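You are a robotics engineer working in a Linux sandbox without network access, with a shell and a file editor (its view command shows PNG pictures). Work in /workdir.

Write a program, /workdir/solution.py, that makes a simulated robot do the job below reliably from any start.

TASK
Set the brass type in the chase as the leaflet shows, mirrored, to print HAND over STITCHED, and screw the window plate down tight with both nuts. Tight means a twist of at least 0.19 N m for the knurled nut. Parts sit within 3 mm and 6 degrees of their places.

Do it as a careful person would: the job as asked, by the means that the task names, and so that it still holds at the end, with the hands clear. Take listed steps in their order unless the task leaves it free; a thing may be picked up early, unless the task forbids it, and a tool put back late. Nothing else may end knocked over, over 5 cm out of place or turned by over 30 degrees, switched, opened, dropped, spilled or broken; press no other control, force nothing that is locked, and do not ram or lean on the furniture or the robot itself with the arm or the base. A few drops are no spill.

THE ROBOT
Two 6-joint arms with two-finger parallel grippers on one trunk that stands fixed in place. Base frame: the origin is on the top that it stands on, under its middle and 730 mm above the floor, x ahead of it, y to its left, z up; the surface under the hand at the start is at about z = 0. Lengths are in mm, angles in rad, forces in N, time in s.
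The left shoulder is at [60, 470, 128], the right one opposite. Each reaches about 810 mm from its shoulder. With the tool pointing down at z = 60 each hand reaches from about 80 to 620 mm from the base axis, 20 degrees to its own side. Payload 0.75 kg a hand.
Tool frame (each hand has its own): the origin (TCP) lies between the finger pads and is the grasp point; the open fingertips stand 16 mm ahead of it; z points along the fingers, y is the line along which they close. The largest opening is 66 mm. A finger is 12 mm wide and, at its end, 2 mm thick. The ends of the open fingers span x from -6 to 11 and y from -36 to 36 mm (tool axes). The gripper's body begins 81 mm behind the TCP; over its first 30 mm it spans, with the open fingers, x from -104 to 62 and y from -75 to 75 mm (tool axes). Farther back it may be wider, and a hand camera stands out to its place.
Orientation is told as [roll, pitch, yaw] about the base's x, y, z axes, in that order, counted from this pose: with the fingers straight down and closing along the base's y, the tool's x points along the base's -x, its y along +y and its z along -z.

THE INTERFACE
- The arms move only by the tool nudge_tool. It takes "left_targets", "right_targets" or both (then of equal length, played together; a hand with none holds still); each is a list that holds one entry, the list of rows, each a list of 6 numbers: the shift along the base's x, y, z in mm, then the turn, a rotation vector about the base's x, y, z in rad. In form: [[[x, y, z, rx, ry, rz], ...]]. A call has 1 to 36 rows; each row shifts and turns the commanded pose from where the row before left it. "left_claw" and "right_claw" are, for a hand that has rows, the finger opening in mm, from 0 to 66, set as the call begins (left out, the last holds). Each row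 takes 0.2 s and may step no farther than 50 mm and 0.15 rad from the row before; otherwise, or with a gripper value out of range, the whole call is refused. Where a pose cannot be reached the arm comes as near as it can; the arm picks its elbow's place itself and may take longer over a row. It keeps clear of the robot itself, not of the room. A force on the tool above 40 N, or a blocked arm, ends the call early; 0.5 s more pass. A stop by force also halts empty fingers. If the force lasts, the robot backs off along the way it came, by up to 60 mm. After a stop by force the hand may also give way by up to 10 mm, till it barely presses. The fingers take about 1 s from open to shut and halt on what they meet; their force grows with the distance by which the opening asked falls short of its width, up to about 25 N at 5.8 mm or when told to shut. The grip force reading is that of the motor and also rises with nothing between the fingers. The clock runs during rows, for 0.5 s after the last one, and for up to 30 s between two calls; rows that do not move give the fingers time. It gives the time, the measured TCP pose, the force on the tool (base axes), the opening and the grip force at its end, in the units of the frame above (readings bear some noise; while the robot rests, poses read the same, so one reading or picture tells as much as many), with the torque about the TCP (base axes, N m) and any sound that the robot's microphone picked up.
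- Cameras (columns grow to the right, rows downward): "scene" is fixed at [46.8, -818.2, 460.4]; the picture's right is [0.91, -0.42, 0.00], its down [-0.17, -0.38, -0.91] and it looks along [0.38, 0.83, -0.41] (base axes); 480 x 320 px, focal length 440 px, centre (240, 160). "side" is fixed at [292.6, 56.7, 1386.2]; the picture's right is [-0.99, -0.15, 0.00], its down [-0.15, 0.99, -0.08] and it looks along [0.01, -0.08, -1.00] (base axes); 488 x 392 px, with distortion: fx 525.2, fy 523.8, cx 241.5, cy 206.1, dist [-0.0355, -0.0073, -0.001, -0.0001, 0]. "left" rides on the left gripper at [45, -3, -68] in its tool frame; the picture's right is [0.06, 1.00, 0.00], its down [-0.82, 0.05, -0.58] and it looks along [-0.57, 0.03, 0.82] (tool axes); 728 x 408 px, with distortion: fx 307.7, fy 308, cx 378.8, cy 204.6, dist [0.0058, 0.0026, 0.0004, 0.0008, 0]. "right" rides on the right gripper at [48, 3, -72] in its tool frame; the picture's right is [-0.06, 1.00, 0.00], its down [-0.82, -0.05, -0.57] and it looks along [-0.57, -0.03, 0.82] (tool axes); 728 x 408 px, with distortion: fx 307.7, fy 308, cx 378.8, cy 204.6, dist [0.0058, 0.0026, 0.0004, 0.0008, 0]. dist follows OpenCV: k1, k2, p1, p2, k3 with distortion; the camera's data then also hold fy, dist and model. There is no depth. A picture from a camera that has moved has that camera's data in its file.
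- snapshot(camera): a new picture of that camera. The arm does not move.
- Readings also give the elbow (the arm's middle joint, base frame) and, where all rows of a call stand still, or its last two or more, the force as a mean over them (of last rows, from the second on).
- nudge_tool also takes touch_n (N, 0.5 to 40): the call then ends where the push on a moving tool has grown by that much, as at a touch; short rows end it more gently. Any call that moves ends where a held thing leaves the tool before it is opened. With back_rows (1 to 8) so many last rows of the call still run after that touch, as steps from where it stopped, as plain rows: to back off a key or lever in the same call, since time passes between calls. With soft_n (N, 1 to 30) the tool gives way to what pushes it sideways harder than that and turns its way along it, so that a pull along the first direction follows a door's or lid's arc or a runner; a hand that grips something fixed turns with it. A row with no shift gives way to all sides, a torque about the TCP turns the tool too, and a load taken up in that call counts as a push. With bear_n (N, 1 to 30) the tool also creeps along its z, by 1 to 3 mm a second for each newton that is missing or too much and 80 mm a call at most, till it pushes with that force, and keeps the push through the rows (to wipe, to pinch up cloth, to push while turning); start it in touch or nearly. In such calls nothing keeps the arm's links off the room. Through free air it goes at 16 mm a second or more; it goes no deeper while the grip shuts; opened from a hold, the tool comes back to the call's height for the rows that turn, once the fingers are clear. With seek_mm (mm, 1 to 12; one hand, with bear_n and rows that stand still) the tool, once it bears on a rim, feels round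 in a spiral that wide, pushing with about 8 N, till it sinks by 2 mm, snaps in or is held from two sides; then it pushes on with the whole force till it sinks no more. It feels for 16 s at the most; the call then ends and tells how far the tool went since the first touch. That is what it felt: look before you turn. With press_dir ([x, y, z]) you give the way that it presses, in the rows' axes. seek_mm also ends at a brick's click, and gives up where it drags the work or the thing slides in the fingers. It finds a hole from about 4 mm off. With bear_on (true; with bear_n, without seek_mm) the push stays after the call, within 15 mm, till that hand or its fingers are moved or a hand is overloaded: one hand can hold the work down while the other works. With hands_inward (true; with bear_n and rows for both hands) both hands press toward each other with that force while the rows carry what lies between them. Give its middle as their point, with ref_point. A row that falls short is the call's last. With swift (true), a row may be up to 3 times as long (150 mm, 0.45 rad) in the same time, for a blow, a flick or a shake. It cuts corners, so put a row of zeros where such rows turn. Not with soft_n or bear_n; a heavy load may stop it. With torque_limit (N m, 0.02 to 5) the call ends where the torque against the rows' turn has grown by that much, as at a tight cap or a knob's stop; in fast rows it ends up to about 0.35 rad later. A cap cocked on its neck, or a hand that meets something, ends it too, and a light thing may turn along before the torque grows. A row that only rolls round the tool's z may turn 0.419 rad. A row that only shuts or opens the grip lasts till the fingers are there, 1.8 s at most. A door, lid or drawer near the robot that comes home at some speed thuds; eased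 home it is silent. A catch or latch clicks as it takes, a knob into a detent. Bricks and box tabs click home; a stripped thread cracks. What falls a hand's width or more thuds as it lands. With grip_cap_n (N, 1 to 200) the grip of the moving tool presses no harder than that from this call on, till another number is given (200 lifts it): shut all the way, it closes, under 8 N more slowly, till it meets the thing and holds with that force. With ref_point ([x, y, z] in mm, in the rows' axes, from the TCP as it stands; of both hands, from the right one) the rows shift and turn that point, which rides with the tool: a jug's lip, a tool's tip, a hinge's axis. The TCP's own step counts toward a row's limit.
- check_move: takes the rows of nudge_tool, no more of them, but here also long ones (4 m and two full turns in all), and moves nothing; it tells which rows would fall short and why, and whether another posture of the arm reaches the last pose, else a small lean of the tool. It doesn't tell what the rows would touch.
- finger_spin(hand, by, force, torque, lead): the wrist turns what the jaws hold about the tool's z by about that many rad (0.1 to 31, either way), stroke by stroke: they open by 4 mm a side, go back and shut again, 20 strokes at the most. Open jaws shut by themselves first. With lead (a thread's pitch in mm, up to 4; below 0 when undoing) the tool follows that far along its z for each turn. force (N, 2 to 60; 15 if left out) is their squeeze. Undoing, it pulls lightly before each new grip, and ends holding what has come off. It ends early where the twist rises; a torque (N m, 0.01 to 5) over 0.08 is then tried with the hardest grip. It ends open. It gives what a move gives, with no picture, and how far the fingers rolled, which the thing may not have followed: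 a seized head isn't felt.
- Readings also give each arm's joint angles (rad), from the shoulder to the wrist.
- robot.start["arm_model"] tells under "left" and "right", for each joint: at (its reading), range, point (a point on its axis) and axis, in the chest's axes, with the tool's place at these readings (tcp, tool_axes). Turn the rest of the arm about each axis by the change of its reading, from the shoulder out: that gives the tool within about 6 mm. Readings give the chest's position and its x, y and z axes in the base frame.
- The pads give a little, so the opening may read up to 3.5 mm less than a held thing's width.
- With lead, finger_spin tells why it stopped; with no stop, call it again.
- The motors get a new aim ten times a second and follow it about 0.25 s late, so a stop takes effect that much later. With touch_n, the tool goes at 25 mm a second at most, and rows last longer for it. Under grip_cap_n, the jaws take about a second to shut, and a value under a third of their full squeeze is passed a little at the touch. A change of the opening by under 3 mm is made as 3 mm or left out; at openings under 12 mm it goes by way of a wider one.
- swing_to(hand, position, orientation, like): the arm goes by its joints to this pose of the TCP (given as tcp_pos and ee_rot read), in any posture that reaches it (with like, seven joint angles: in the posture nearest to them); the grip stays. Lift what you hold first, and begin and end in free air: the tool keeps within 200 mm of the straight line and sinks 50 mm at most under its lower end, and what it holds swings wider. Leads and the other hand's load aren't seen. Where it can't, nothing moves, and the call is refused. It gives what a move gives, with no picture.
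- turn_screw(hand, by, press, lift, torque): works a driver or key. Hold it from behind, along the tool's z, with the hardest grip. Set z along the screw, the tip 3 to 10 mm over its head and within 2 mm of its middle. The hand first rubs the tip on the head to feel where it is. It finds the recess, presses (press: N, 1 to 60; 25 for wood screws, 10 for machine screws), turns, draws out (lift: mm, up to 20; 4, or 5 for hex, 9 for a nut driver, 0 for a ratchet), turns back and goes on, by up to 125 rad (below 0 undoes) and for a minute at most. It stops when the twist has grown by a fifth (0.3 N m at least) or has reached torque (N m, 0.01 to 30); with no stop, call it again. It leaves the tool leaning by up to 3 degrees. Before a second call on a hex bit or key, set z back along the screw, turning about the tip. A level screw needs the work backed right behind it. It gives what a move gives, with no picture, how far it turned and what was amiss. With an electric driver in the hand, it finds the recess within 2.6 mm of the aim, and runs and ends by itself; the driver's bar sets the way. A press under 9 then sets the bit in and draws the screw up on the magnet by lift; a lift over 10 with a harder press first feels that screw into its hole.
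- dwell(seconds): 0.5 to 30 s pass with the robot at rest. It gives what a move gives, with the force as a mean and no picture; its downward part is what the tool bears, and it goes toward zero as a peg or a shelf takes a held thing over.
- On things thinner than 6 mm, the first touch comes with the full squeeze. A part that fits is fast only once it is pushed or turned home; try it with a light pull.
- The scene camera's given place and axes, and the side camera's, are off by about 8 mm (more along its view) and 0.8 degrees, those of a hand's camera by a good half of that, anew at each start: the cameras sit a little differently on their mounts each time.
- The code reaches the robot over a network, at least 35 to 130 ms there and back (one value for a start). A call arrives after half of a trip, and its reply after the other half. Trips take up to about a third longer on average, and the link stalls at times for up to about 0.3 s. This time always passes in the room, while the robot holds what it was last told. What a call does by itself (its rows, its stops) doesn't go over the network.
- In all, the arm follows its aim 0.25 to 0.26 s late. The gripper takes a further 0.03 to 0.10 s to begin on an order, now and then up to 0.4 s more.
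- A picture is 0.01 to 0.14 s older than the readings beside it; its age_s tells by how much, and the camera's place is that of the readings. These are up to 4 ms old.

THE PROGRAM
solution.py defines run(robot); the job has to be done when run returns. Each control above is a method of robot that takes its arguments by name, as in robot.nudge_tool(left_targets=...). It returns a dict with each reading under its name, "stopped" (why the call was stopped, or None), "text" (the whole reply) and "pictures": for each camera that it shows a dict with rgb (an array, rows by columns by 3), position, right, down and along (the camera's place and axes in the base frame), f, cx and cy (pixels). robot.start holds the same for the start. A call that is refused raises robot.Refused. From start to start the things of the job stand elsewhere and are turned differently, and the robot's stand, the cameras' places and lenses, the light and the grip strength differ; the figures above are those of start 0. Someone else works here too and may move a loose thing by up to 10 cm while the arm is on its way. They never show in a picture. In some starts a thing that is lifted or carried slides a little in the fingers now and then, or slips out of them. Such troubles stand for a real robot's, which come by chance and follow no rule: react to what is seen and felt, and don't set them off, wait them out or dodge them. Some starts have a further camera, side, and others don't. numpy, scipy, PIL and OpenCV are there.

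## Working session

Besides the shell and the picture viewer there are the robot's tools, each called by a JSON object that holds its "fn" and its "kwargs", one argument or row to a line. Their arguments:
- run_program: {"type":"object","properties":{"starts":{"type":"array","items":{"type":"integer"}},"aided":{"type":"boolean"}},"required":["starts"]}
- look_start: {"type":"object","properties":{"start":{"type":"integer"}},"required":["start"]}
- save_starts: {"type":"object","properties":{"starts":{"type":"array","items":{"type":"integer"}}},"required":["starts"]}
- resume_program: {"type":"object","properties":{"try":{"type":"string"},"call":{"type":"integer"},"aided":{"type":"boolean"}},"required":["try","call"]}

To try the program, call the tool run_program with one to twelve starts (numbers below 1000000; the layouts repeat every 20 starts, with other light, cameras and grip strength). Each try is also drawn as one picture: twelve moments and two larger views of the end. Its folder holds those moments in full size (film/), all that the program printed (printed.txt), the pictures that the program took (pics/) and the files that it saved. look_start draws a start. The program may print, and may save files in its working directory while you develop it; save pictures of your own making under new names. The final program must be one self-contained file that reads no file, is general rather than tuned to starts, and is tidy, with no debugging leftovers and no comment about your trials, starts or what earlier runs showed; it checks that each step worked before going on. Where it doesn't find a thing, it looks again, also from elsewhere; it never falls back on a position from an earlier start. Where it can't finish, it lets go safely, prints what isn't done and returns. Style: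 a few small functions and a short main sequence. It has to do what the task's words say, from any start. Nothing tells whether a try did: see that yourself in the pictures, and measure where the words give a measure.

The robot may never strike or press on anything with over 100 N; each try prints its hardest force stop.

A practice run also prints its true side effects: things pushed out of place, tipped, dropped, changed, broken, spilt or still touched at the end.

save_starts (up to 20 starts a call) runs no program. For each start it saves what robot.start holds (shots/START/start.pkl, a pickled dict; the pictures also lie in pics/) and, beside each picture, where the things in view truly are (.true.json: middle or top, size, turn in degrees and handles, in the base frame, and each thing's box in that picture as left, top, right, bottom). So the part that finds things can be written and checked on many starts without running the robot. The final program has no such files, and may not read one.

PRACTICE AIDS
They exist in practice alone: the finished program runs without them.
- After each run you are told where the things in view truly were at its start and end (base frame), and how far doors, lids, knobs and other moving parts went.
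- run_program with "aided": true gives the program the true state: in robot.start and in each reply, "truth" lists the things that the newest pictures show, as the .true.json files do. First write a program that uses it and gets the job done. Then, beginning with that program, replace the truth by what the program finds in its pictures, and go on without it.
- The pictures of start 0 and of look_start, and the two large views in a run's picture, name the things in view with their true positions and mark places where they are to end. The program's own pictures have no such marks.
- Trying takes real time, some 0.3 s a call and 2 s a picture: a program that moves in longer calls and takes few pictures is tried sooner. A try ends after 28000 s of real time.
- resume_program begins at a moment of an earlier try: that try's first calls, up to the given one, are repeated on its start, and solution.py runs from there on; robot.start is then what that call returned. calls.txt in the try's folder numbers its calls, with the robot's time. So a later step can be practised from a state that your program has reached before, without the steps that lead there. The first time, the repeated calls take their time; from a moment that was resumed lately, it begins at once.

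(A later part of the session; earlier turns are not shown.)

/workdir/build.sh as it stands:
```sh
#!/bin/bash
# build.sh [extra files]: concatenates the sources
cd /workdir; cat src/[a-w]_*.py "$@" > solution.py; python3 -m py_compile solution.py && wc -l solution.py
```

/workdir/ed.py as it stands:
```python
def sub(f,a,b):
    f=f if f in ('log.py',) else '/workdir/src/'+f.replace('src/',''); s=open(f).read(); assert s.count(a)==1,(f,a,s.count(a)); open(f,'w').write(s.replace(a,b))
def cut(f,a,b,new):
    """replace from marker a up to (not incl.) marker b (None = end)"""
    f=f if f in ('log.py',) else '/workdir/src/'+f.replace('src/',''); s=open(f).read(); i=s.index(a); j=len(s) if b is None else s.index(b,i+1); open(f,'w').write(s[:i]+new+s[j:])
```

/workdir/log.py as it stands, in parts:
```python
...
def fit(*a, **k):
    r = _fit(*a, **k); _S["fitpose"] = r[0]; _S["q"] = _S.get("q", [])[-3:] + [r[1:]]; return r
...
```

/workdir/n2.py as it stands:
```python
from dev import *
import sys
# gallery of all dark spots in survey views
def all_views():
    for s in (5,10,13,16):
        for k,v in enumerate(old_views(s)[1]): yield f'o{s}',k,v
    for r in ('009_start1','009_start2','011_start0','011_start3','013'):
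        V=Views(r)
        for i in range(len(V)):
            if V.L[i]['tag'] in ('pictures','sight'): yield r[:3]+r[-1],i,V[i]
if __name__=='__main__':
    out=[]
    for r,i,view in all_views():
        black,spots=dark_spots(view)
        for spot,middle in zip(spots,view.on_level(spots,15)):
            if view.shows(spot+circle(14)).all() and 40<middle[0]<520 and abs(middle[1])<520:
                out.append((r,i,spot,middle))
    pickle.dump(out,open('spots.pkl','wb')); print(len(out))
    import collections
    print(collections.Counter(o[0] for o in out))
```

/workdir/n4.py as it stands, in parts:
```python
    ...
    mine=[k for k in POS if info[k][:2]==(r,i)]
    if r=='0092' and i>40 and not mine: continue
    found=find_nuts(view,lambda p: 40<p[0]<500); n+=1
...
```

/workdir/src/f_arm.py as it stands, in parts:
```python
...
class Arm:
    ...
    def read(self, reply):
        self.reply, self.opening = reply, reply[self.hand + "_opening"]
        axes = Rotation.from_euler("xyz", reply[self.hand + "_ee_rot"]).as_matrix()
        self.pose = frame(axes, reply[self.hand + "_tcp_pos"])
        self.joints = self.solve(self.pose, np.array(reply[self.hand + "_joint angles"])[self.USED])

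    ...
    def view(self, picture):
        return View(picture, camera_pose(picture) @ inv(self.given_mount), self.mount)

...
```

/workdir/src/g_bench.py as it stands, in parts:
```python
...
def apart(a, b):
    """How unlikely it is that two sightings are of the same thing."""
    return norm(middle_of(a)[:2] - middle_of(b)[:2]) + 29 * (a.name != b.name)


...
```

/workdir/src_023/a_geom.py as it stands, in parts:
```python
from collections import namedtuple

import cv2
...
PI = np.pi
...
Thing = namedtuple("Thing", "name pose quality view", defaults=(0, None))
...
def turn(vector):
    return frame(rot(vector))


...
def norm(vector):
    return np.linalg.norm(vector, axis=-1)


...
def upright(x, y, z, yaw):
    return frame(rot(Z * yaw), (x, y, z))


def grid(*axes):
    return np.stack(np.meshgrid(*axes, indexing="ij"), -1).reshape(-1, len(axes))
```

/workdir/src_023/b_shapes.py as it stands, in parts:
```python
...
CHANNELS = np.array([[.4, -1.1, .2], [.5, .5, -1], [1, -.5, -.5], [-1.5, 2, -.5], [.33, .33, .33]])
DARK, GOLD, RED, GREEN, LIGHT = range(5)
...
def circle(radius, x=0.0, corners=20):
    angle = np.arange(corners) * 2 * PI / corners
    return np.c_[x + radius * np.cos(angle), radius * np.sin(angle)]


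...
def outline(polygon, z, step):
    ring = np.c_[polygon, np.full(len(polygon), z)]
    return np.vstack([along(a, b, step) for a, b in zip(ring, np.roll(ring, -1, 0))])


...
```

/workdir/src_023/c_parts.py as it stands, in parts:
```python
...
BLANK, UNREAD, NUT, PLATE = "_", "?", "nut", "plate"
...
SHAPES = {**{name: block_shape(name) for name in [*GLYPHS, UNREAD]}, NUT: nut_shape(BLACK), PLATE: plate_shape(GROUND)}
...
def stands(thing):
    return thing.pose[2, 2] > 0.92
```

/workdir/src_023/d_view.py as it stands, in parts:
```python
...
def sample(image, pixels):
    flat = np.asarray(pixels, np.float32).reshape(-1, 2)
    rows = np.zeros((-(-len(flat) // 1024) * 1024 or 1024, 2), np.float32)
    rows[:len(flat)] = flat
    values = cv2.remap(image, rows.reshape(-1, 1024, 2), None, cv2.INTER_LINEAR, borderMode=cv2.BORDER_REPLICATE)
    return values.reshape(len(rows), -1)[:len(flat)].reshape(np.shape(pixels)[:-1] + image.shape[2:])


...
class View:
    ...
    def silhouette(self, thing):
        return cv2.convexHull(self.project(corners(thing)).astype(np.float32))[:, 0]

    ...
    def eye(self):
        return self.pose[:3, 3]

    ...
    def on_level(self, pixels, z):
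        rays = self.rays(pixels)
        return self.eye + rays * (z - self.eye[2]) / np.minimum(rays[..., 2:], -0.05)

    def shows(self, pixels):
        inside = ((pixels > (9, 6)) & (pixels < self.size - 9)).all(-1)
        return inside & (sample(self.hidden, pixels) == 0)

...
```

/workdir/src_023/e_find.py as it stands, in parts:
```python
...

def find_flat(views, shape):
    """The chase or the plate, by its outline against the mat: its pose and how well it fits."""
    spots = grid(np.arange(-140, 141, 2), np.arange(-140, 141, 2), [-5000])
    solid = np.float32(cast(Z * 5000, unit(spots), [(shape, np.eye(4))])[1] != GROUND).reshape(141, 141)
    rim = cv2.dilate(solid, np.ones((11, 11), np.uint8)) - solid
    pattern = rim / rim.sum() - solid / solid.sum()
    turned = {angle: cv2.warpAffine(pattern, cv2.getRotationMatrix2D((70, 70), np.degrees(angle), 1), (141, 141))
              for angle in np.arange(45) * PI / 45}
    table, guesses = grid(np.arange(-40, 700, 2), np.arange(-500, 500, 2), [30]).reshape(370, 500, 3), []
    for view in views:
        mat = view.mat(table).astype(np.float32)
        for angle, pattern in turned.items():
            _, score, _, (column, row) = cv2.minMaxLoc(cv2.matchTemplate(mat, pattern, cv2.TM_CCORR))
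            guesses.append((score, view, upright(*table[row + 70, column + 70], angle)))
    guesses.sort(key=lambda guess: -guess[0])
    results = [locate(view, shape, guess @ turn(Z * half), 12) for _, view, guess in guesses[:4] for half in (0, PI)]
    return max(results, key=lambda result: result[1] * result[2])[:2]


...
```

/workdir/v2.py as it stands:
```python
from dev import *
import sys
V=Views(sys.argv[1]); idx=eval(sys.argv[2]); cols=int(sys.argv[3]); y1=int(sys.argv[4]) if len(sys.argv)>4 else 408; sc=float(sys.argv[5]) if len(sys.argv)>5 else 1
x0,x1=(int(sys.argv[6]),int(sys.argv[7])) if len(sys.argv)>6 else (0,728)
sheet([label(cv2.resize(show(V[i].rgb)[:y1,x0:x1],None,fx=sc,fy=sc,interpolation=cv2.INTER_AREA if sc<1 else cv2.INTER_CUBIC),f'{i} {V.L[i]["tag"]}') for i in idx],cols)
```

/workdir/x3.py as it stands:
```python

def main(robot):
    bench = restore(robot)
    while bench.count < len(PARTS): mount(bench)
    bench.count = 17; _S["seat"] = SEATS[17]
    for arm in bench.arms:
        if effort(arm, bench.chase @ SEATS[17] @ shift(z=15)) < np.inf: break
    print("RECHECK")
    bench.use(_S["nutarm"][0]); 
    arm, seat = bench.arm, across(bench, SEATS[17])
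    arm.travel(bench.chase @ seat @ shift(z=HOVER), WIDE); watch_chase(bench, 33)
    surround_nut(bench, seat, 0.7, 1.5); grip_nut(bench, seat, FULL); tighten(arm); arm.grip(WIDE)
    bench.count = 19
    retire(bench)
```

View /workdir/view/a.png

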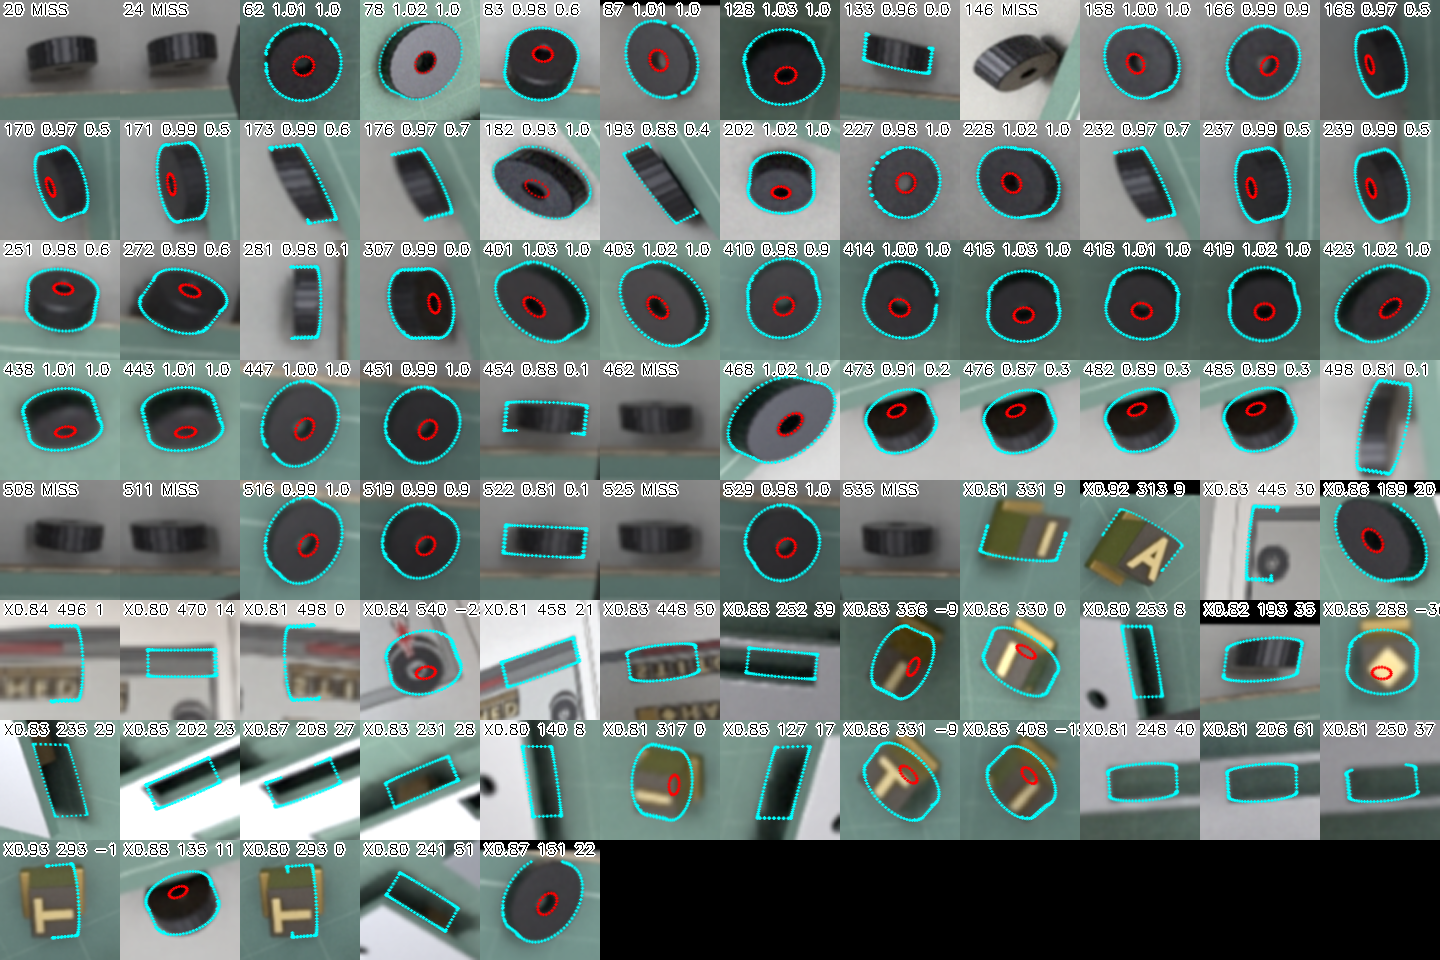

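```bash
cd /workdir && cat > nn.py <<'EOF'
import copy
def dark_spots(view):
    """The picture's brightness as it sets a nut off from the mat, where it is grey, and the small black patches."""
    scale, spots = view.focal[0] / (view.eye[2] - 10), []
    light = cv2.GaussianBlur(-view.rgb @ CHANNELS[DARK].astype(np.float32), (0, 0), 1)
    around = cv2.morphologyEx(light, cv2.MORPH_CLOSE, np.ones((int(45 * scale),) * 2, np.uint8))
    red, green, blue = cv2.split(cv2.GaussianBlur(view.rgb, (0, 0), 1))
    grey = np.float32((around > 20) & (red < 1.2 * blue + 4) & (green < 1.15 * red + 3) & (view.hidden == 0))
    for level in (0.68, 0.45, 0.3):
        black = grey * (light < level * around)
        density = cv2.GaussianBlur(black, (0, 0), 7 * scale)
        peaks = (density > 0.22) & (density == cv2.dilate(density, np.ones((int(25 * scale),) * 2, np.uint8)))
        spots += [spot for spot in cv2.connectedComponentsWithStats(peaks.astype(np.uint8))[3][1:]
                  if view.shows(spot + circle(11 * scale)).all() and sample(black, spot + circle(24 * scale)).mean() < 0.35
                  and all(norm(spot - other) > 1.5 * scale for other in spots)]
    return light, grey, np.reshape(spots, (-1, 2))


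def find_nuts(view, wanted):
    """The nuts in the picture, flat, leaning or on edge: grey within their outline, and darker all round than beyond."""
    light, grey, spots = dark_spots(view)
    results, found, even = [], [], copy.copy(view)
    even.rgb = 70 * np.log1p(view.rgb / 15)  # shadows weigh less
    for middle in filter(wanted, view.on_level(spots, 15)):
        for yaw, tilt in [(0, 0), *grid(np.arange(6) * PI / 3, [0.8]), *grid(np.arange(6) * PI / 6, [PI / 2])]:
            guess = upright(*middle, yaw) @ turn(Y * tilt)
            pose, share, _ = fit(even, SHAPES[NUT], guess, [10, 10, 10, .2, .2, .2], spans=(5, 3, 2))
            if share > 0.5 and -40 < pose[2, 3] < 70:
                nut = Thing(NUT, pose @ turn(X * PI * (pose[2, 2] < 0)), 0, view)
                hull = view.silhouette(nut)
                ring = outline(hull, 0, 1.0)
                ring, step = ring[:, :2], ring[:, 3:5] @ [[0, 2], [-2, 0]] * view.focal[0] / norm(middle - view.eye)
                inside, outside = sample(light, ring + step), sample(light, ring - step)
                contrast = ((outside > 1.25 * inside) & view.shows(ring)).mean()
                if np.median(inside) < 0.62 * np.median(outside) and sample(grey, ring + 1.5 * step).mean() > 0.8:
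                    results.append(nut._replace(quality=(share + 2 * contrast) / 3 + 0.03 * stands(nut)))
    for nut in sorted(results, key=lambda nut: -nut.quality):
        if nut.quality > 0.8 and all(apart(nut, other) > 20 for other in found):
            found.append(nut)
    return found
EOF
sed -i "s/if r=='0092' and i>40 and not mine: continue/if (r=='0092' and i>40 or i%2) and not mine: continue/" n4.py; time python3 n4.py nn.py
```

```text
miss 5 [401, 438, 443, 468, 498] extra 7 cpu/view 0.3089492764597157
real	1m4.767s
user	1m4.946s
sys	0m1.301s
```

View /workdir/view/a.png

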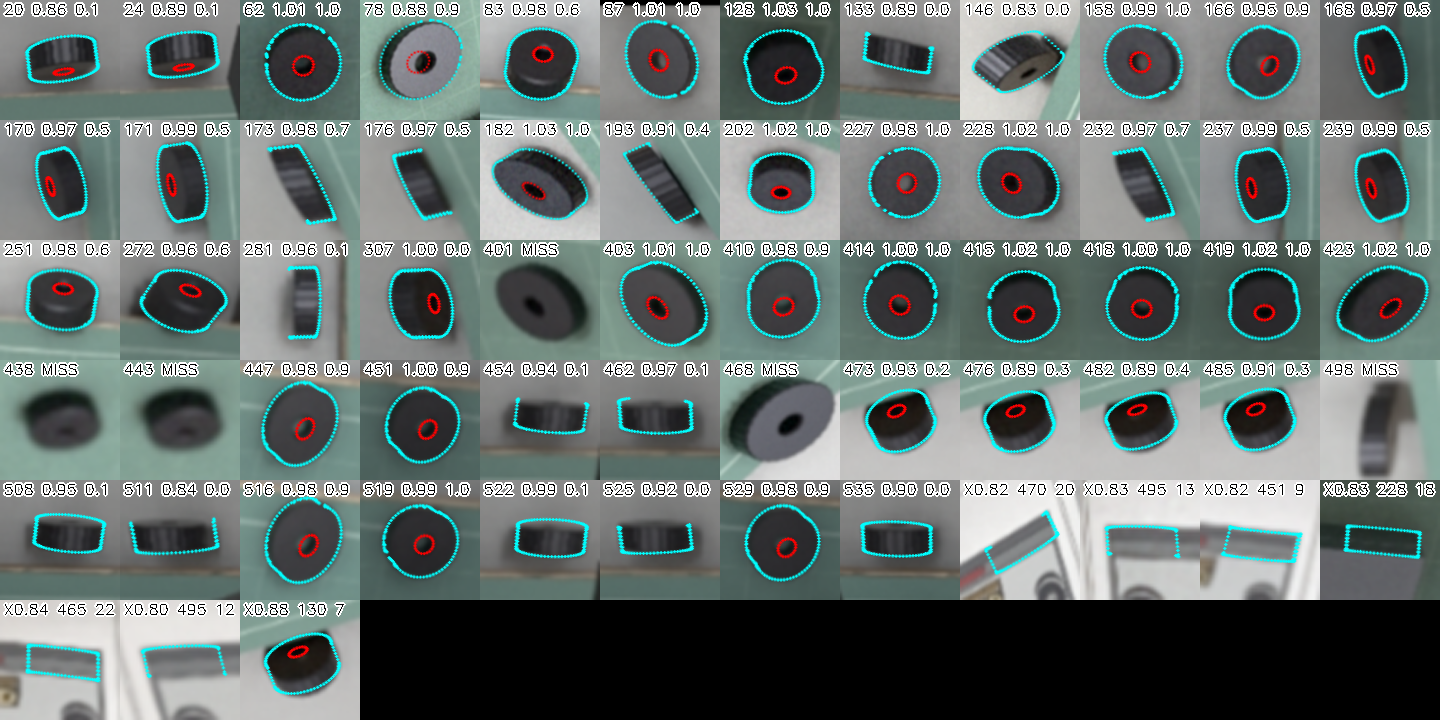

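```bash
cd /workdir && cat > /tmp/e.py <<'EOF'
from ed import *
s=open('nn.py').read().replace('import copy\n','')
s=s.replace('''    grey = np.float32((around > 20) & (red < 1.2 * blue + 4) & (green < 1.15 * red + 3) & (view.hidden == 0))
''','''    grey = (red < 1.2 * blue + 4) & ((green < 1.15 * red + 3) | (light < 0.33 * around))
    grey = np.float32(grey & (around > 20) & (view.hidden == 0))
''')
s=s.replace('''                if np.median(inside) < 0.62 * np.median(outside) and sample(grey, ring + 1.5 * step).mean() > 0.8:
''','''                dark = np.percentile(inside, 30) < min(0.6 * np.median(outside), 36)
                if dark and sample(grey, ring + 1.5 * step).mean() > 0.75:
''')
s=s.replace('''                hull = view.silhouette(nut)
                ring = outline(hull, 0, 1.0)
''','''                ring = outline(view.silhouette(nut), 0, 1.0)
''')
cut('e_find.py','def dark_spots','def find_flat',s+'\n\n')
sub('a_geom.py','from collections import namedtuple\n','import copy\nfrom collections import namedtuple\n')
EOF
PYTHONPATH=. python3 /tmp/e.py; time python3 n4.py
```

```text
miss 1 [498] extra 5 cpu/view 0.3529648144881517
real	1m14.241s
user	1m14.330s
sys	0m1.299s
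```

View /workdir/view/a.png

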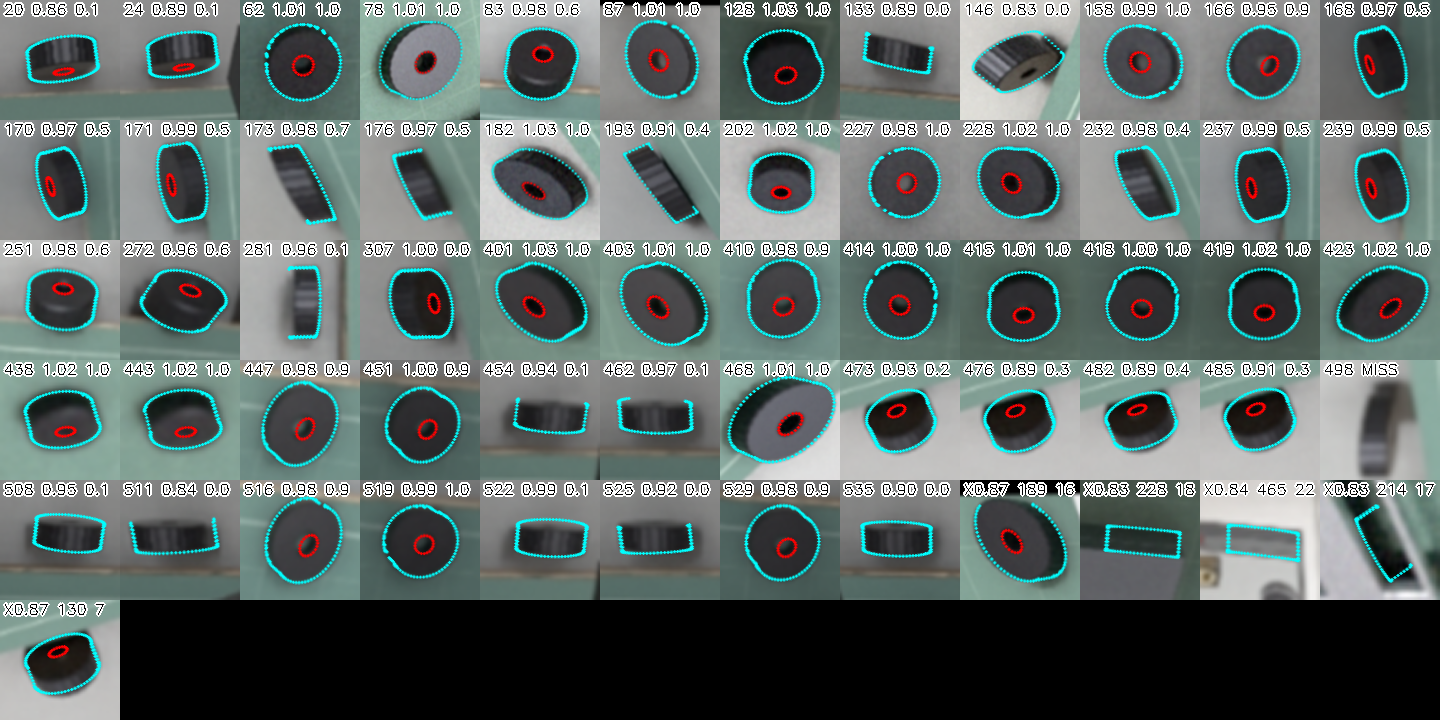

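```bash
cd /workdir && ./build.sh log.py res.py x3.py
```

```text
1695 solution.py
```

{"fn": "resume_program", "kwargs": {
  "try": "011_start3",
  "call": 519,
  "aided": true
}}

```text
start 3: the program ran to its end; ended at 1148 s after 431 calls; force stops 2, the hardest at 50 N; side effects: none; picture: runs/024_start3/film.png
truly, at the start (base frame, mm): type chase middle [302.0, -2.0, 29.0], turned -90.0 degrees; letter a block middle [299.0, 296.0, 27.0], turned 116.0 degrees; letter c block middle [242.0, 278.0, 27.0], turned -12.0 degrees; letter d block middle [426.0, 1.0, 27.0], turned -55.0 degrees; letter d block middle [387.0, 212.0, 27.0], turned -133.0 degrees; letter e block middle [366.0, 253.0, 27.0], turned -3.0 degrees; letter h block middle [386.0, 319.0, 27.0], turned -171.0 degrees; letter h block middle [428.0, 80.0, 27.0], turned -45.0 degrees; letter i block middle [433.0, 123.0, 27.0], turned -24.0 degrees; letter n block middle [412.0, -208.0, 27.0], turned -90.0 degrees; letter s block middle [244.0, -184.0, 27.0], turned -154.0 degrees; letter t block middle [284.0, -278.0, 27.0], turned 159.0 degrees; letter t block middle [432.0, -313.0, 27.0], turned 18.0 degrees; blank spacing block middle [376.0, -15.0, 25.0], turned 118.0 degrees; blank spacing block middle [425.0, -124.0, 25.0], turned 63.0 degrees; lozenge block middle [383.0, -305.0, 27.0], turned -128.0 degrees
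truly, at the end (base frame, mm): type chase middle [386.0, 51.0, 29.0], turned -50.0 degrees; letter a block middle [405.0, 57.0, 37.0], turned -50.0 degrees; letter c block middle [368.0, 46.0, 37.0], turned -50.0 degrees; letter d block middle [386.0, 80.0, 37.0], turned -50.0 degrees; letter d block middle [339.0, 81.0, 37.0], turned -50.0 degrees; letter e block middle [348.0, 69.0, 37.0], turned -50.0 degrees; letter h block middle [358.0, 58.0, 37.0], turned 130.0 degrees; letter h block middle [415.0, 46.0, 37.0], turned -50.0 degrees; letter i block middle [387.0, 23.0, 37.0], turned -50.0 degrees; letter n block middle [396.0, 69.0, 37.0], turned -50.0 degrees; letter s block middle [406.0, 0.0, 37.0], turned 130.0 degrees; letter t block middle [396.0, 12.0, 37.0], turned -50.0 degrees; letter t block middle [377.0, 35.0, 37.0], turned -50.0 degrees; blank spacing block middle [367.0, 103.0, 35.0], turned 130.0 degrees; blank spacing block middle [434.0, 23.0, 35.0], turned -50.0 degrees; lozenge block middle [376.0, 92.0, 37.0], turned 130.0 degrees
3 None q 0.00 0.66/241 C [388.1  53.1  35.7 -56.9] F [-8 -6 -1]
    v74 None q 0.00 0.71/124 C [388.4  53.1  35.6 -57.1] F [7 8 5]
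    v75 None q 0.00 0.68/108 C [388.8  52.7  34.3 -57.3] F [8 7 1]
    v76 None q 0.00 0.58/313 C [388.6  59.8  36.5 -53.3] F [7 8 1]
    v77 None q 0.00 0.61/300 C [389.9  61.9  36.5 -52.9] F [-5 -5 -2]
    v78 None q 0.00 0.60/415 C [389.   60.2  35.7 -53. ] F [-6 -8 -2]
   TROUBLE the fingers do not get round the nut
   TROUBLE it found no way there; nothing moved
   TROUBLE it found no way there; nothing moved
    v79 None q 0.00 0.71/429 C [390.2  58.9  32.7 -53.3] F [8 9 1]
    v80 None q 0.00 0.71/425 C [390.2  59.4  33.9 -53.2] F [ 4  5 -1]
    v81 None q 0.00 0.69/298 C [390.4  60.2  33.6 -53.2] F [-5 -6  0]
    v82 None q 0.00 0.59/192 C [390.2  58.9  32.9 -53.3] F [-6 -6 -2]
    v83 None q 0.00 0.61/202 C [389.9  59.1  33.  -53.3] F [2 3 9]
    v84 None q 0.00 0.60/212 C [389.9  59.4  33.3 -53.3] F [ 3  5 -1]
   NUT v84 h 6.3 -> 2.5 fit [-0.3 -0.5  2.5  0.3  0.2 -0. ] q 0.88/115 hand [ 1.1  0.6 26.   0.4 -0.9 -0. ]
   TROUBLE the nut is not on its stud
  sight v85 nut [449 -21  43  37] 0.00 -> nut [453 -19  41   8] 0.88
    v86 None q 0.00 0.72/423 C [389.6  58.9  32.9 -53.3] F [8 9 2]
    v87 None q 0.00 0.71/418 C [390.1  59.4  34.2 -53.4] F [7 9 0]
   TROUBLE the chase is not where it was
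  FIND CHASE
   TROUBLE it found no way there; nothing moved
    v89 None q 0.00 0.61/372 C [389.3  61.3  32.3 -53. ] F [8 9 0]
    v90 None q 0.00 0.62/374 C [389.3  61.3  31.9 -53.1] F [ 4  4 -1]
    v91 None q 0.00 0.54/191 C [391.4  60.7  33.7 -53.2] F [ 1  0 -2]
   TROUBLE the chase is not where it was
  FIND CHASE
   TROUBLE it found no way there; nothing moved
    v93 None q 0.00 0.61/369 C [388.9  61.   31.  -53.1] F [7 7 2]
    v94 None q 0.00 0.61/364 C [389.1  61.4  31.9 -53.1] F [5 6 0]
    v95 None q 0.00 0.54/182 C [391.3  60.7  33.6 -53.1] F [0 0 1]
Traceback (most recent call last):
  File "solution.py", line 1657, in run
    try: globals().get("main", _run)(robot)
         ~~~~~~~~~~~~~~~~~~~~~~~~~~~^^^^^^^
  File "solution.py", line 1685, in main
    while bench.count < len(PARTS): mount(bench)
                                    ~~~~~^^^^^^^
  File "solution.py", line 1615, in w
    r = f(*a, **k)
  File "solution.py", line 1538, in mount
    raise Unfinished(f"the {title(PARTS[bench.count])} could not be put in")
<run_path>.Unfinished: the nut could not be put in
END t=1148 calls 300 views 97 real 1099 cpu 82
```

```bash
cd /workdir; cut -c1-190 runs/024*/printed.txt | head -150
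```

```text
restored 16 left ['_ [ 401 -143   31   62] 0.87', 'nut [149 207  15  61] 1.00', 'plate [201   3  36  86] 0.87']
== plate 16  t=634 view 0 real 4 cpu 1
  sight v0 plate [201   3  36  86] 0.87 -> plate [191   0  36  88] 0.83
  pick left cost 0.01 direct 1 lean None op 66 hold [ 3.5 -0.  13.5  0.  -0.   0. ]
   held v4 op 57.3 off [-0.1 -0.1 -0.6 -0.2  0.3  0.2]
    v5 [ 1.5 -3.  44.7 -0.2 -0.   0.4] q 0.42 0.64/268 C [294.2  -4.8  34.6 -92.3] F [-4  6 -2]
    v6 [-2.  -0.9 22.3 -9.4 -0.1  0. ] q 0.44 0.78/331 C [296.3  -5.4  36.8 -92.1] F [ 1 -2 -3]
    v7 [-1.1  2.5 25.6 -9.7 -0.5  0.1] q 0.54 0.82/266 C [296.2  -5.5  37.1 -92.2] F [ 1 -2 -3]
    v8 [ 0.5  0.6  1.7  0.3 -0.5 -0.2] q 0.68 0.89/367 C [297.2  -3.3  34.4 -91.8] F [ 2  3 15]
    v9 None q 0.00 0.79/393 C [293.   -4.9  35.5 -92.3] F [ 1  0 -2]
   IN PLACE True [ 0.9  0.6  0.7 -0.6  0.5 -0.2] q 0.64/187
== nut 17  t=665 view 10 real 88 cpu 5
  sight v10 nut [149 207  15  61] 1.00 -> nut [159 207  21   1] 1.01
  sight v11 nut [159 207  21   1] 1.01 -> nut [157 206  22   2] 0.98
  pick left cost 3.17 direct 0 lean None op 40 hold [   0.5    0.1   14.   -15.7    0.  -179.3]
   held v15 op 23.8 off [-3.6  0.  -0.7  0.1  0.8  0. ]
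  ASIDE v16 nut [380 -20  19 120] 1.00
  sight v17 nut [380 -20  19 120] 1.00 -> nut [383 -17  20   3] 1.01
  sight v18 nut [383 -17  20   3] 1.01 -> nut [383 -17  20  -1] 0.98
  pick right cost 0.15 direct 1 lean None op 40 hold [ 1.5  0.  12.8  0.   0.  -0. ]
   held v21 op 24.8 off [ 1.1  0.  -0.1 -0.3 -0.9  0.1]
    v22 [ 1.9 -3.1 54.8 -6.5 -0.3 91.4] q 0.61 0.90/437 C [305.4   1.8  31.7 -94. ] F [ 3  6 -2]
    v23 [-1.3  0.6 12.5  0.3 -0.8 90.1] q 0.80 0.75/228 C [305.8   1.   32.4 -94.1] F [ 3  5 -1]
    v24 [ 0.5 -0.4 11.3  0.  -0.1 90.1] q 0.80 0.78/252 C [306.2   0.8  32.5 -94.2] F [2 5 0]
    v25 [ 0.3 -0.4  6.5 -0.5 -0.1 90.1] q 0.87 0.79/255 C [306.2   0.3  32.3 -94.2] F [-4 -6  9]
    v26 None q 0.00 0.80/269 C [306.2   0.3  32.2 -94.2] F [ 0 -2 -2]
   NUT v26 h 6.3 -> 6.6 fit [-0.6 -0.4  6.6  0.   0.3 -0. ] q 0.91/116 hand [ 1.1  0.4 19.7 -0.2 -0.3 -0. ]
     stroke op 24.5
    v27 None q 0.00 0.90/154 C [304.7  -0.4  33.  -93.6] F [2 3 1]
    v28 None q 0.00 0.78/135 C [304.6  -0.6  32.5 -93.5] F [1 2 0]
    v29 None q 0.00 0.76/126 C [305.1  -0.5  32.5 -93.6] F [0 5 1]
    v30 None q 0.00 0.73/115 C [305.5  -0.9  32.8 -93.6] F [-4  6 -2]
    v31 None q 0.00 0.83/219 C [307.8  -2.   34.7 -93.9] F [-7  8  4]
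   TROUBLE stopped in row 3 (right hand): the force on the tool passed its limit at 50 N (the readings are from after the stop); the commanded pose is now the measured one
    v32 None q 0.00 0.83/407 C [313.2  22.2  32.1 -90.3] F [-3 -5 -2]
    v33 None q 0.00 0.83/415 C [313.3  22.1  32.2 -90.4] F [-3 -5  0]
    v34 None q 0.00 0.82/349 C [311.2  22.5  32.3 -90.2] F [-4 -4  1]
    v35 None q 0.00 0.82/287 C [311.9  21.5  32.  -90.4] F [0 2 2]
   NUT v35 h 6.3 -> 5.7 fit [-0.5 -0.2  5.7  0.2  0.4 -0. ] q 0.90/114 hand [-1.2  0.1 15.8 -0.1 -0.   0.1]
     stroke op 25.5
    v36 None q 0.00 0.85/152 C [310.6  20.6  33.7 -90. ] F [1 0 0]
    v37 None q 0.00 0.68/128 C [310.7  20.9  32.9 -89.5] F [-2 -2  0]
    v38 None q 0.00 0.71/124 C [310.6  21.1  33.1 -89.6] F [-1  1  0]
    v39 None q 0.00 0.74/124 C [311.   21.1  32.9 -89.7] F [-1  3  1]
    v40 None q 0.00 0.72/118 C [311.2  20.9  33.1 -89.8] F [-1  6  2]
    v41 None q 0.00 0.72/127 C [312.   20.4  33.8 -89.8] F [-3  8  2]
   TROUBLE stopped in row 10 (right hand): the force on the tool passed its limit at 40 N (the readings are from after the stop); the commanded pose is now the measured one
   TROUBLE the chase is not where it was
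  FIND CHASE
   TROUBLE the chase is not where it was
  FIND CHASE
    v66 None q 0.00 0.71/421 C [386.4  54.4  34.  -56.4] F [-6 -7 -2]
    v67 None q 0.00 0.72/450 C [386.4  54.2  33.  -56.4] F [-5 -6 -1]
    v68 None q 0.00 0.67/223 C [384.8  53.8  33.  -56.6] F [ 3  3 -1]
   NUT v68 h 6.3 -> 3.4 fit [-0.3 -0.5  3.4  0.1  0.  -0. ] q 0.95/123 hand [ 0.2 -0.7 13.7 -0.2  0.1  0.3]
     stroke op 24.5
    v69 None q 0.00 0.59/168 C [385.   52.3  33.7 -56.4] F [-4 -4 -1]
    v70 None q 0.00 0.68/164 C [386.5  53.8  34.7 -57.4] F [0 0 1]
    v71 None q 0.00 0.69/151 C [386.3  53.   34.6 -57. ] F [-4 -3 -1]
    v72 None q 0.00 0.69/171 C [387.   53.3  35.9 -57. ] F [-13  -6  -4]
    v73 None q 0.00 0.66/241 C [388.1  53.1  35.7 -56.9] F [-8 -6 -1]
    v74 None q 0.00 0.71/124 C [388.4  53.1  35.6 -57.1] F [7 8 5]
    v75 None q 0.00 0.68/108 C [388.8  52.7  34.3 -57.3] F [8 7 1]
    v76 None q 0.00 0.58/313 C [388.6  59.8  36.5 -53.3] F [7 8 1]
    v77 None q 0.00 0.61/300 C [389.9  61.9  36.5 -52.9] F [-5 -5 -2]
    v78 None q 0.00 0.60/415 C [389.   60.2  35.7 -53. ] F [-6 -8 -2]
   TROUBLE the fingers do not get round the nut
   TROUBLE it found no way there; nothing moved
   TROUBLE it found no way there; nothing moved
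    v79 None q 0.00 0.71/429 C [390.2  58.9  32.7 -53.3] F [8 9 1]
    v80 None q 0.00 0.71/425 C [390.2  59.4  33.9 -53.2] F [ 4  5 -1]
    v81 None q 0.00 0.69/298 C [390.4  60.2  33.6 -53.2] F [-5 -6  0]
    v82 None q 0.00 0.59/192 C [390.2  58.9  32.9 -53.3] F [-6 -6 -2]
    v83 None q 0.00 0.61/202 C [389.9  59.1  33.  -53.3] F [2 3 9]
    v84 None q 0.00 0.60/212 C [389.9  59.4  33.3 -53.3] F [ 3  5 -1]
   NUT v84 h 6.3 -> 2.5 fit [-0.3 -0.5  2.5  0.3  0.2 -0. ] q 0.88/115 hand [ 1.1  0.6 26.   0.4 -0.9 -0. ]
   TROUBLE the nut is not on its stud
  sight v85 nut [449 -21  43  37] 0.00 -> nut [453 -19  41   8] 0.88
    v86 None q 0.00 0.72/423 C [389.6  58.9  32.9 -53.3] F [8 9 2]
    v87 None q 0.00 0.71/418 C [390.1  59.4  34.2 -53.4] F [7 9 0]
   TROUBLE the chase is not where it was
  FIND CHASE
   TROUBLE it found no way there; nothing moved
    v89 None q 0.00 0.61/372 C [389.3  61.3  32.3 -53. ] F [8 9 0]
    v90 None q 0.00 0.62/374 C [389.3  61.3  31.9 -53.1] F [ 4  4 -1]
    v91 None q 0.00 0.54/191 C [391.4  60.7  33.7 -53.2] F [ 1  0 -2]
   TROUBLE the chase is not where it was
  FIND CHASE
   TROUBLE it found no way there; nothing moved
    v93 None q 0.00 0.61/369 C [388.9  61.   31.  -53.1] F [7 7 2]
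    v94 None q 0.00 0.61/364 C [389.1  61.4  31.9 -53.1] F [5 6 0]
    v95 None q 0.00 0.54/182 C [391.3  60.7  33.6 -53.1] F [0 0 1]
Traceback (most recent call last):
  File "solution.py", line 1657, in run
    try: globals().get("main", _run)(robot)
         ~~~~~~~~~~~~~~~~~~~~~~~~~~~^^^^^^^
  File "solution.py", line 1685, in main
    while bench.count < len(PARTS): mount(bench)
                                    ~~~~~^^^^^^^
  File "solution.py", line 1615, in w
    r = f(*a, **k)
  File "solution.py", line 1538, in mount
    raise Unfinished(f"the {title(PARTS[bench.count])} could not be put in")
<run_path>.Unfinished: the nut could not be put in
END t=1148 calls 300 views 97 real 1099 cpu 82
```

View /workdir/runs/024_start3/film.png

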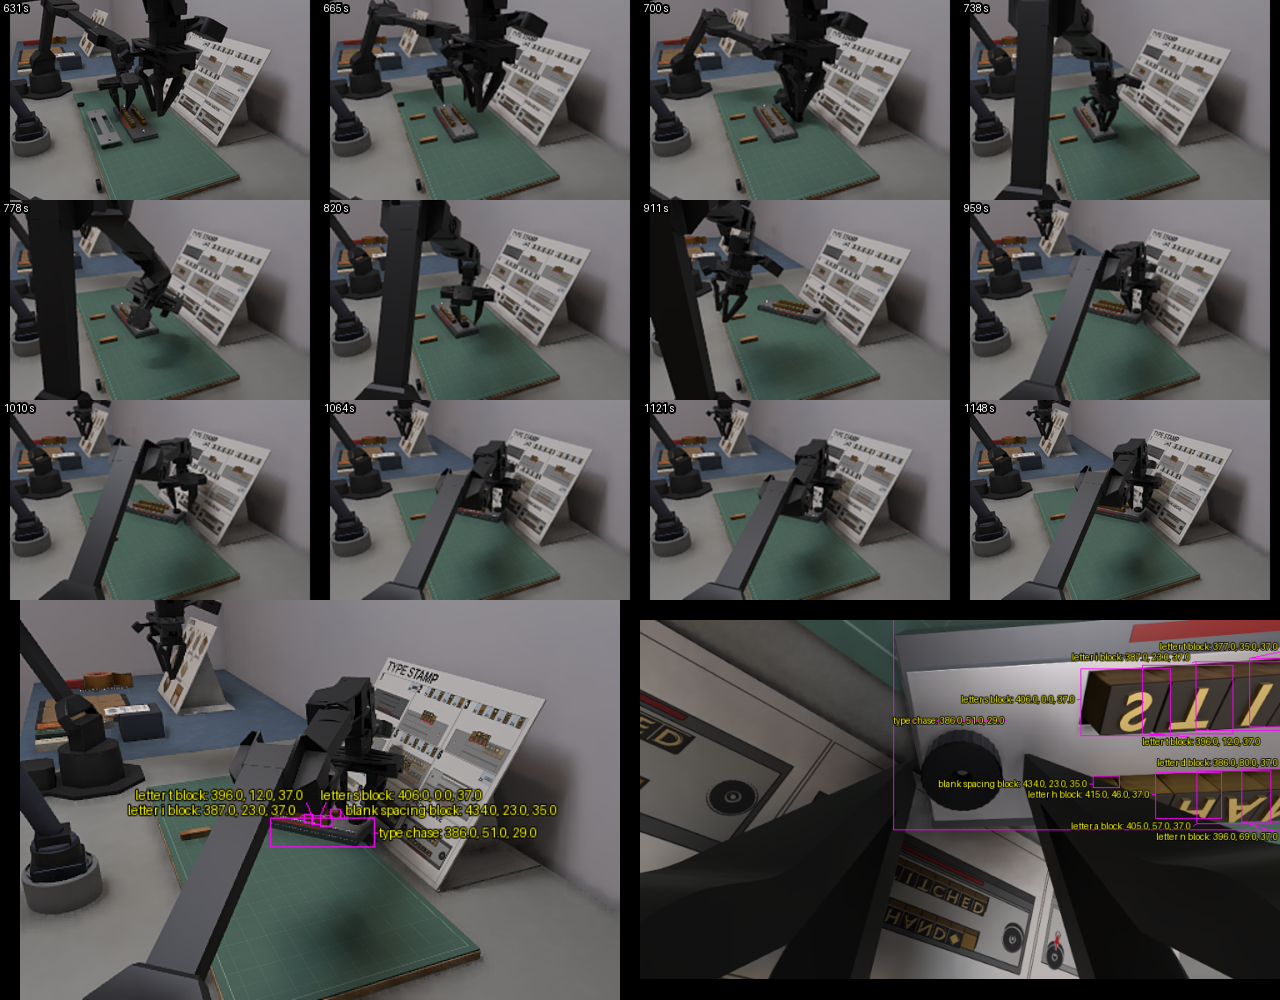

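```bash
cd /workdir && python3 - <<'EOF'
import pickle,numpy as np
np.set_printoptions(precision=2,suppress=True,linewidth=200)
R=pickle.load(open('runs/024_start3/reads.pkl','rb'))
for r in R:
    if 728<r[0]<790: print('%.1f'%r[0],r[1],r[2],r[3],np.round(r[4]),r[5],r[7],r[8])
EOF
python3 v2.py 024 "[22,23,25,26,27,28,30,31]" 4 408 0.5 0 728; sed -n 1,400p runs/024*/calls.txt | awk '$1>=590 && $1<=625' | cut -c1-220 | head -5;  tail -n +585 runs/024*/calls.txt | head -40 | cut -c1-200
```

```text
729.0 right [1.   0.37 1.47 0.01 1.38 1.04] [1.   0.32 1.48 0.01 1.37 1.04] [ 3.  6. -2.] [0.04, 0.01, 0.0] 24.8 push
731.7 right [ 1.01  0.37  1.63 -0.02  1.12  1.09] [ 1.01  0.37  1.63 -0.02  1.12  1.08] [1. 0. 2.] [-0.05, 0.1, -0.02] 24.8 push
732.9 right [ 1.01  0.37  1.61 -0.02  1.12  1.09] [ 1.    0.32  1.61 -0.02  1.12  1.08] [-0.  0. -3.] [0.07, 0.0, -0.04] 24.8 push
734.0 right [ 1.    0.37  1.62 -0.02  1.13  1.08] [ 1.    0.32  1.63 -0.02  1.13  1.07] [ 3.  5. -1.] [0.09, -0.09, 0.04] 24.8 push
735.1 right [ 1.    0.36  1.63 -0.    1.13  1.07] [ 0.99  0.32  1.63 -0.    1.12  1.06] [ 2.  5. -0.] [-0.07, 0.01, -0.04] 24.8 push
736.6 right [ 0.99  0.37  1.63 -0.    1.12  1.07] [ 0.99  0.37  1.63 -0.    1.11  1.06] [-1.  0.  5.] [0.05, 0.1, -0.01] 24.7 push
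737.6 right [ 0.99  0.37  1.63 -0.    1.12  1.07] [ 0.99  0.37  1.64 -0.    1.1   1.06] [-4. -6.  9.] [0.03, 0.06, 0.02] 24.7 push
738.7 right [ 1.    0.37  1.63 -0.    1.12  1.07] [ 1.    0.35  1.63 -0.    1.12  1.07] [-1. -3. -4.] [0.31, 0.02, 0.01] 24.7 relax
740.0 right [ 1.    0.37  1.63 -0.    1.12  1.07] [ 1.    0.35  1.63 -0.    1.12  1.07] [-1. -2. -1.] [0.14, -0.02, 0.01] 36.6 grip
740.8 right [ 1.    0.37  1.63 -0.    1.12  1.07] [ 1.    0.35  1.63 -0.    1.12  1.07] [-0. -2. -2.] [0.05, 0.02, -0.02] 36.6 w
742.0 right [ 1.    0.37  1.63 -0.    1.12  1.07] [1.   0.35 1.63 0.01 1.11 1.07] [-1. -2. -0.] [-0.06, -0.01, 0.0] 36.6 relax
743.6 right [ 1.    0.37  1.63  0.01  1.11 -0.8 ] [1.   0.35 1.63 0.01 1.11 1.07] [ 0. -1. -0.] [0.07, -0.08, 0.01] 36.6 w
745.5 right [ 1.    0.37  1.63  0.    1.11 -0.8 ] [ 1.    0.35  1.63  0.    1.11 -0.81] [ 0. -0. -1.] [-0.04, 0.07, 0.0] 25.2 grip
748.7 right [0.99 0.37 1.63 0.02 1.12 3.05] [1.   0.35 1.63 0.   1.11 5.47] [-3. -4. -1.] [-0.12, -0.04, 0.06] 24.5 w
750.0 right [0.99 0.37 1.63 0.02 1.12 3.06] [1.   0.35 1.63 0.   1.11 5.04] [ 0. -0. -1.] [-0.08, 0.08, -0.01] 37.4 grip
750.9 right [0.98 0.37 1.63 0.02 1.11 3.06] [1.   0.35 1.63 0.   1.11 5.04] [2. 3. 1.] [-0.08, 0.01, 0.05] 37.4 w
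752.1 right [0.98 0.37 1.63 0.03 1.11 3.06] [1.   0.36 1.63 0.01 1.12 1.03] [-0. -1. -0.] [0.02, -0.02, -0.01] 37.4 push
753.0 right [0.97 0.37 1.63 0.04 1.11 3.06] [1.01 0.36 1.63 0.01 1.13 1.03] [ 1.  0. -0.] [-0.07, 0.02, -0.01] 37.4 push
753.9 right [0.97 0.37 1.63 0.04 1.11 3.06] [1.02 0.36 1.63 0.   1.14 1.03] [1. 0. 1.] [-0.08, 0.03, 0.04] 37.4 push
754.8 right [0.97 0.37 1.63 0.04 1.11 3.06] [ 0.99  0.37  1.63 -0.01  1.15  1.03] [ 0.  1. -1.] [-0.05, 0.0, 0.06] 37.4 push
755.7 right [0.96 0.37 1.64 0.05 1.11 3.06] [ 1.01  0.37  1.63 -0.02  1.16  1.03] [ 1.  2. -0.] [-0.04, -0.05, -0.02] 37.6 push
756.8 right [0.96 0.37 1.64 0.06 1.11 3.06] [1.03 0.38 1.62 0.02 1.14 1.03] [1. 3. 1.] [-0.1, 0.02, 0.02] 37.6 push
757.7 right [0.95 0.37 1.64 0.07 1.11 3.06] [ 1.06  0.4   1.61 -0.01  1.16  1.03] [0. 3. 0.] [-0.09, 0.03, 0.01] 37.6 push
758.6 right [0.95 0.37 1.63 0.07 1.11 3.06] [ 1.09  0.41  1.6  -0.05  1.19  1.03] [0. 4. 1.] [-0.1, 0.08, 0.03] 37.7 push
759.5 right [0.95 0.37 1.64 0.08 1.11 3.06] [ 1.12  0.42  1.59 -0.1   1.21  1.03] [-0.  4.  0.] [-0.11, 0.02, 0.0] 37.7 push
760.4 right [0.95 0.37 1.64 0.08 1.1  3.06] [ 1.16  0.43  1.58 -0.15  1.23  1.03] [0. 5. 1.] [-0.07, 0.07, 0.06] 37.9 push
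761.6 right [0.95 0.37 1.64 0.08 1.1  3.06] [ 1.2   0.44  1.61 -0.2   1.26  1.03] [-2.  6.  2.] [-0.11, 0.08, 0.05] 37.9 push
762.5 right [0.94 0.37 1.64 0.09 1.1  3.06] [ 1.23  0.45  1.59 -0.25  1.3   1.03] [-2.  5.  0.] [-0.07, 0.01, 0.01] 38.1 push
763.5 right [0.94 0.37 1.65 0.1  1.09 3.06] [ 1.27  0.46  1.57 -0.31  1.33  1.03] [-1.  7.  2.] [-0.05, 0.13, 0.03] 38.1 push
764.4 right [0.94 0.37 1.66 0.1  1.07 3.06] [ 1.32  0.47  1.55 -0.38  1.38  1.03] [-1.  8.  1.] [-0.06, 0.09, 0.03] 38.2 push
765.2 right [0.93 0.37 1.66 0.11 1.07 3.06] [ 1.36  0.49  1.51 -0.46  1.43  1.03] [-4.  6. -2.] [-0.15, 0.02, 0.06] 38.2 push
766.4 right [0.93 0.36 1.67 0.12 1.06 3.06] [ 1.41  0.5   1.47 -0.54  1.49  1.03] [-2.  9.  1.] [-0.16, -0.07, 0.1] 38.2 push
767.3 right [0.93 0.36 1.68 0.13 1.04 3.06] [ 1.46  0.38  1.43 -0.63  1.57  1.03] [-3.  9.  1.] [-0.16, -0.04, 0.05] 38.4 push
768.2 right [0.92 0.33 1.72 0.15 0.99 3.06] [ 1.52  0.4   1.37 -0.73  1.66  1.03] [-3.  9.  2.] [-0.17, -0.07, 0.09] 38.6 push
769.1 right [0.91 0.31 1.76 0.17 0.94 3.06] [ 1.58  0.45  1.27 -0.86  1.8   1.03] [-4. 10.  2.] [-0.16, -0.03, 0.03] 38.8 push
770.1 right [0.89 0.21 1.95 0.28 0.65 3.06] [ 1.65  0.52  1.14 -1.01  1.99  1.03] [-7.  8.  4.] [-0.11, 0.01, 0.05] 38.4 push
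771.9 right [0.79 0.2  2.12 1.13 0.4  2.3 ] [1.73 0.68 1.61 5.04 1.13 1.02] [4. 2. 4.] [0.16, 0.14, -0.06] 39.3 push
773.9 right [0.8  0.1  2.06 0.79 0.51 2.63] [0.79 0.08 2.06 0.83 0.5  2.64] [-0.  0. -3.] [0.06, -0.03, -0.06] 49.3 regain
778.3 right [ 0.8   0.1   2.06 -2.36 -0.51 -0.49] [ 0.8   0.1   2.06 -2.35 -0.51 -0.51] [-0. -1.  1.] [0.04, -0.04, -0.08] 49.3 regain
786.0 right [ 1.02  0.29  1.6   3.06 -1.19 -2.11] [ 0.96  0.32  1.53  3.19 -1.27 -2.11] [-2. -4. -1.] [0.06, -0.03, 0.03] 37.2 push
786.9 right [ 1.02  0.29  1.6   3.06 -1.19 -2.11] [ 0.96  0.32  1.53  3.19 -1.27 -2.11] [-3. -4. -0.] [0.02, -0.08, 0.06] 37.2 push
585 680.7 s check_move
586 682.1 s nudge_tool
587 683.2 s nudge_tool
588 683.3 s snapshot
589 684.4 s nudge_tool
590 685.5 s nudge_tool
591 685.6 s snapshot
592 686.7 s nudge_tool
593 687.6 s nudge_tool
594 688.5 s nudge_tool
595 688.6 s snapshot
596 689.9 s nudge_tool
597 691.4 s nudge_tool
598 691.5 s snapshot
599 693.9 s nudge_tool
600 694.2 s snapshot
601 695.8 s nudge_tool
602 697.1 s nudge_tool
603 698.1 s nudge_tool
604 699.2 s nudge_tool
605 700.0 s nudge_tool
606 701.3 s nudge_tool
607 703.2 s nudge_tool
608 704.6 s nudge_tool
609 706.9 s swing_to
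610 712.8 s nudge_tool
611 712.9 s snapshot
612 717.4 s nudge_tool
613 717.5 s snapshot
614 720.3 s nudge_tool
615 721.3 s nudge_tool
616 721.5 s snapshot
617 722.8 s nudge_tool
618 722.9 s snapshot
619 724.4 s nudge_tool
620 726.1 s nudge_tool
621 726.3 s snapshot
622 729.0 s nudge_tool
623 729.1 s snapshot
624 731.7 s nudge_tool
```

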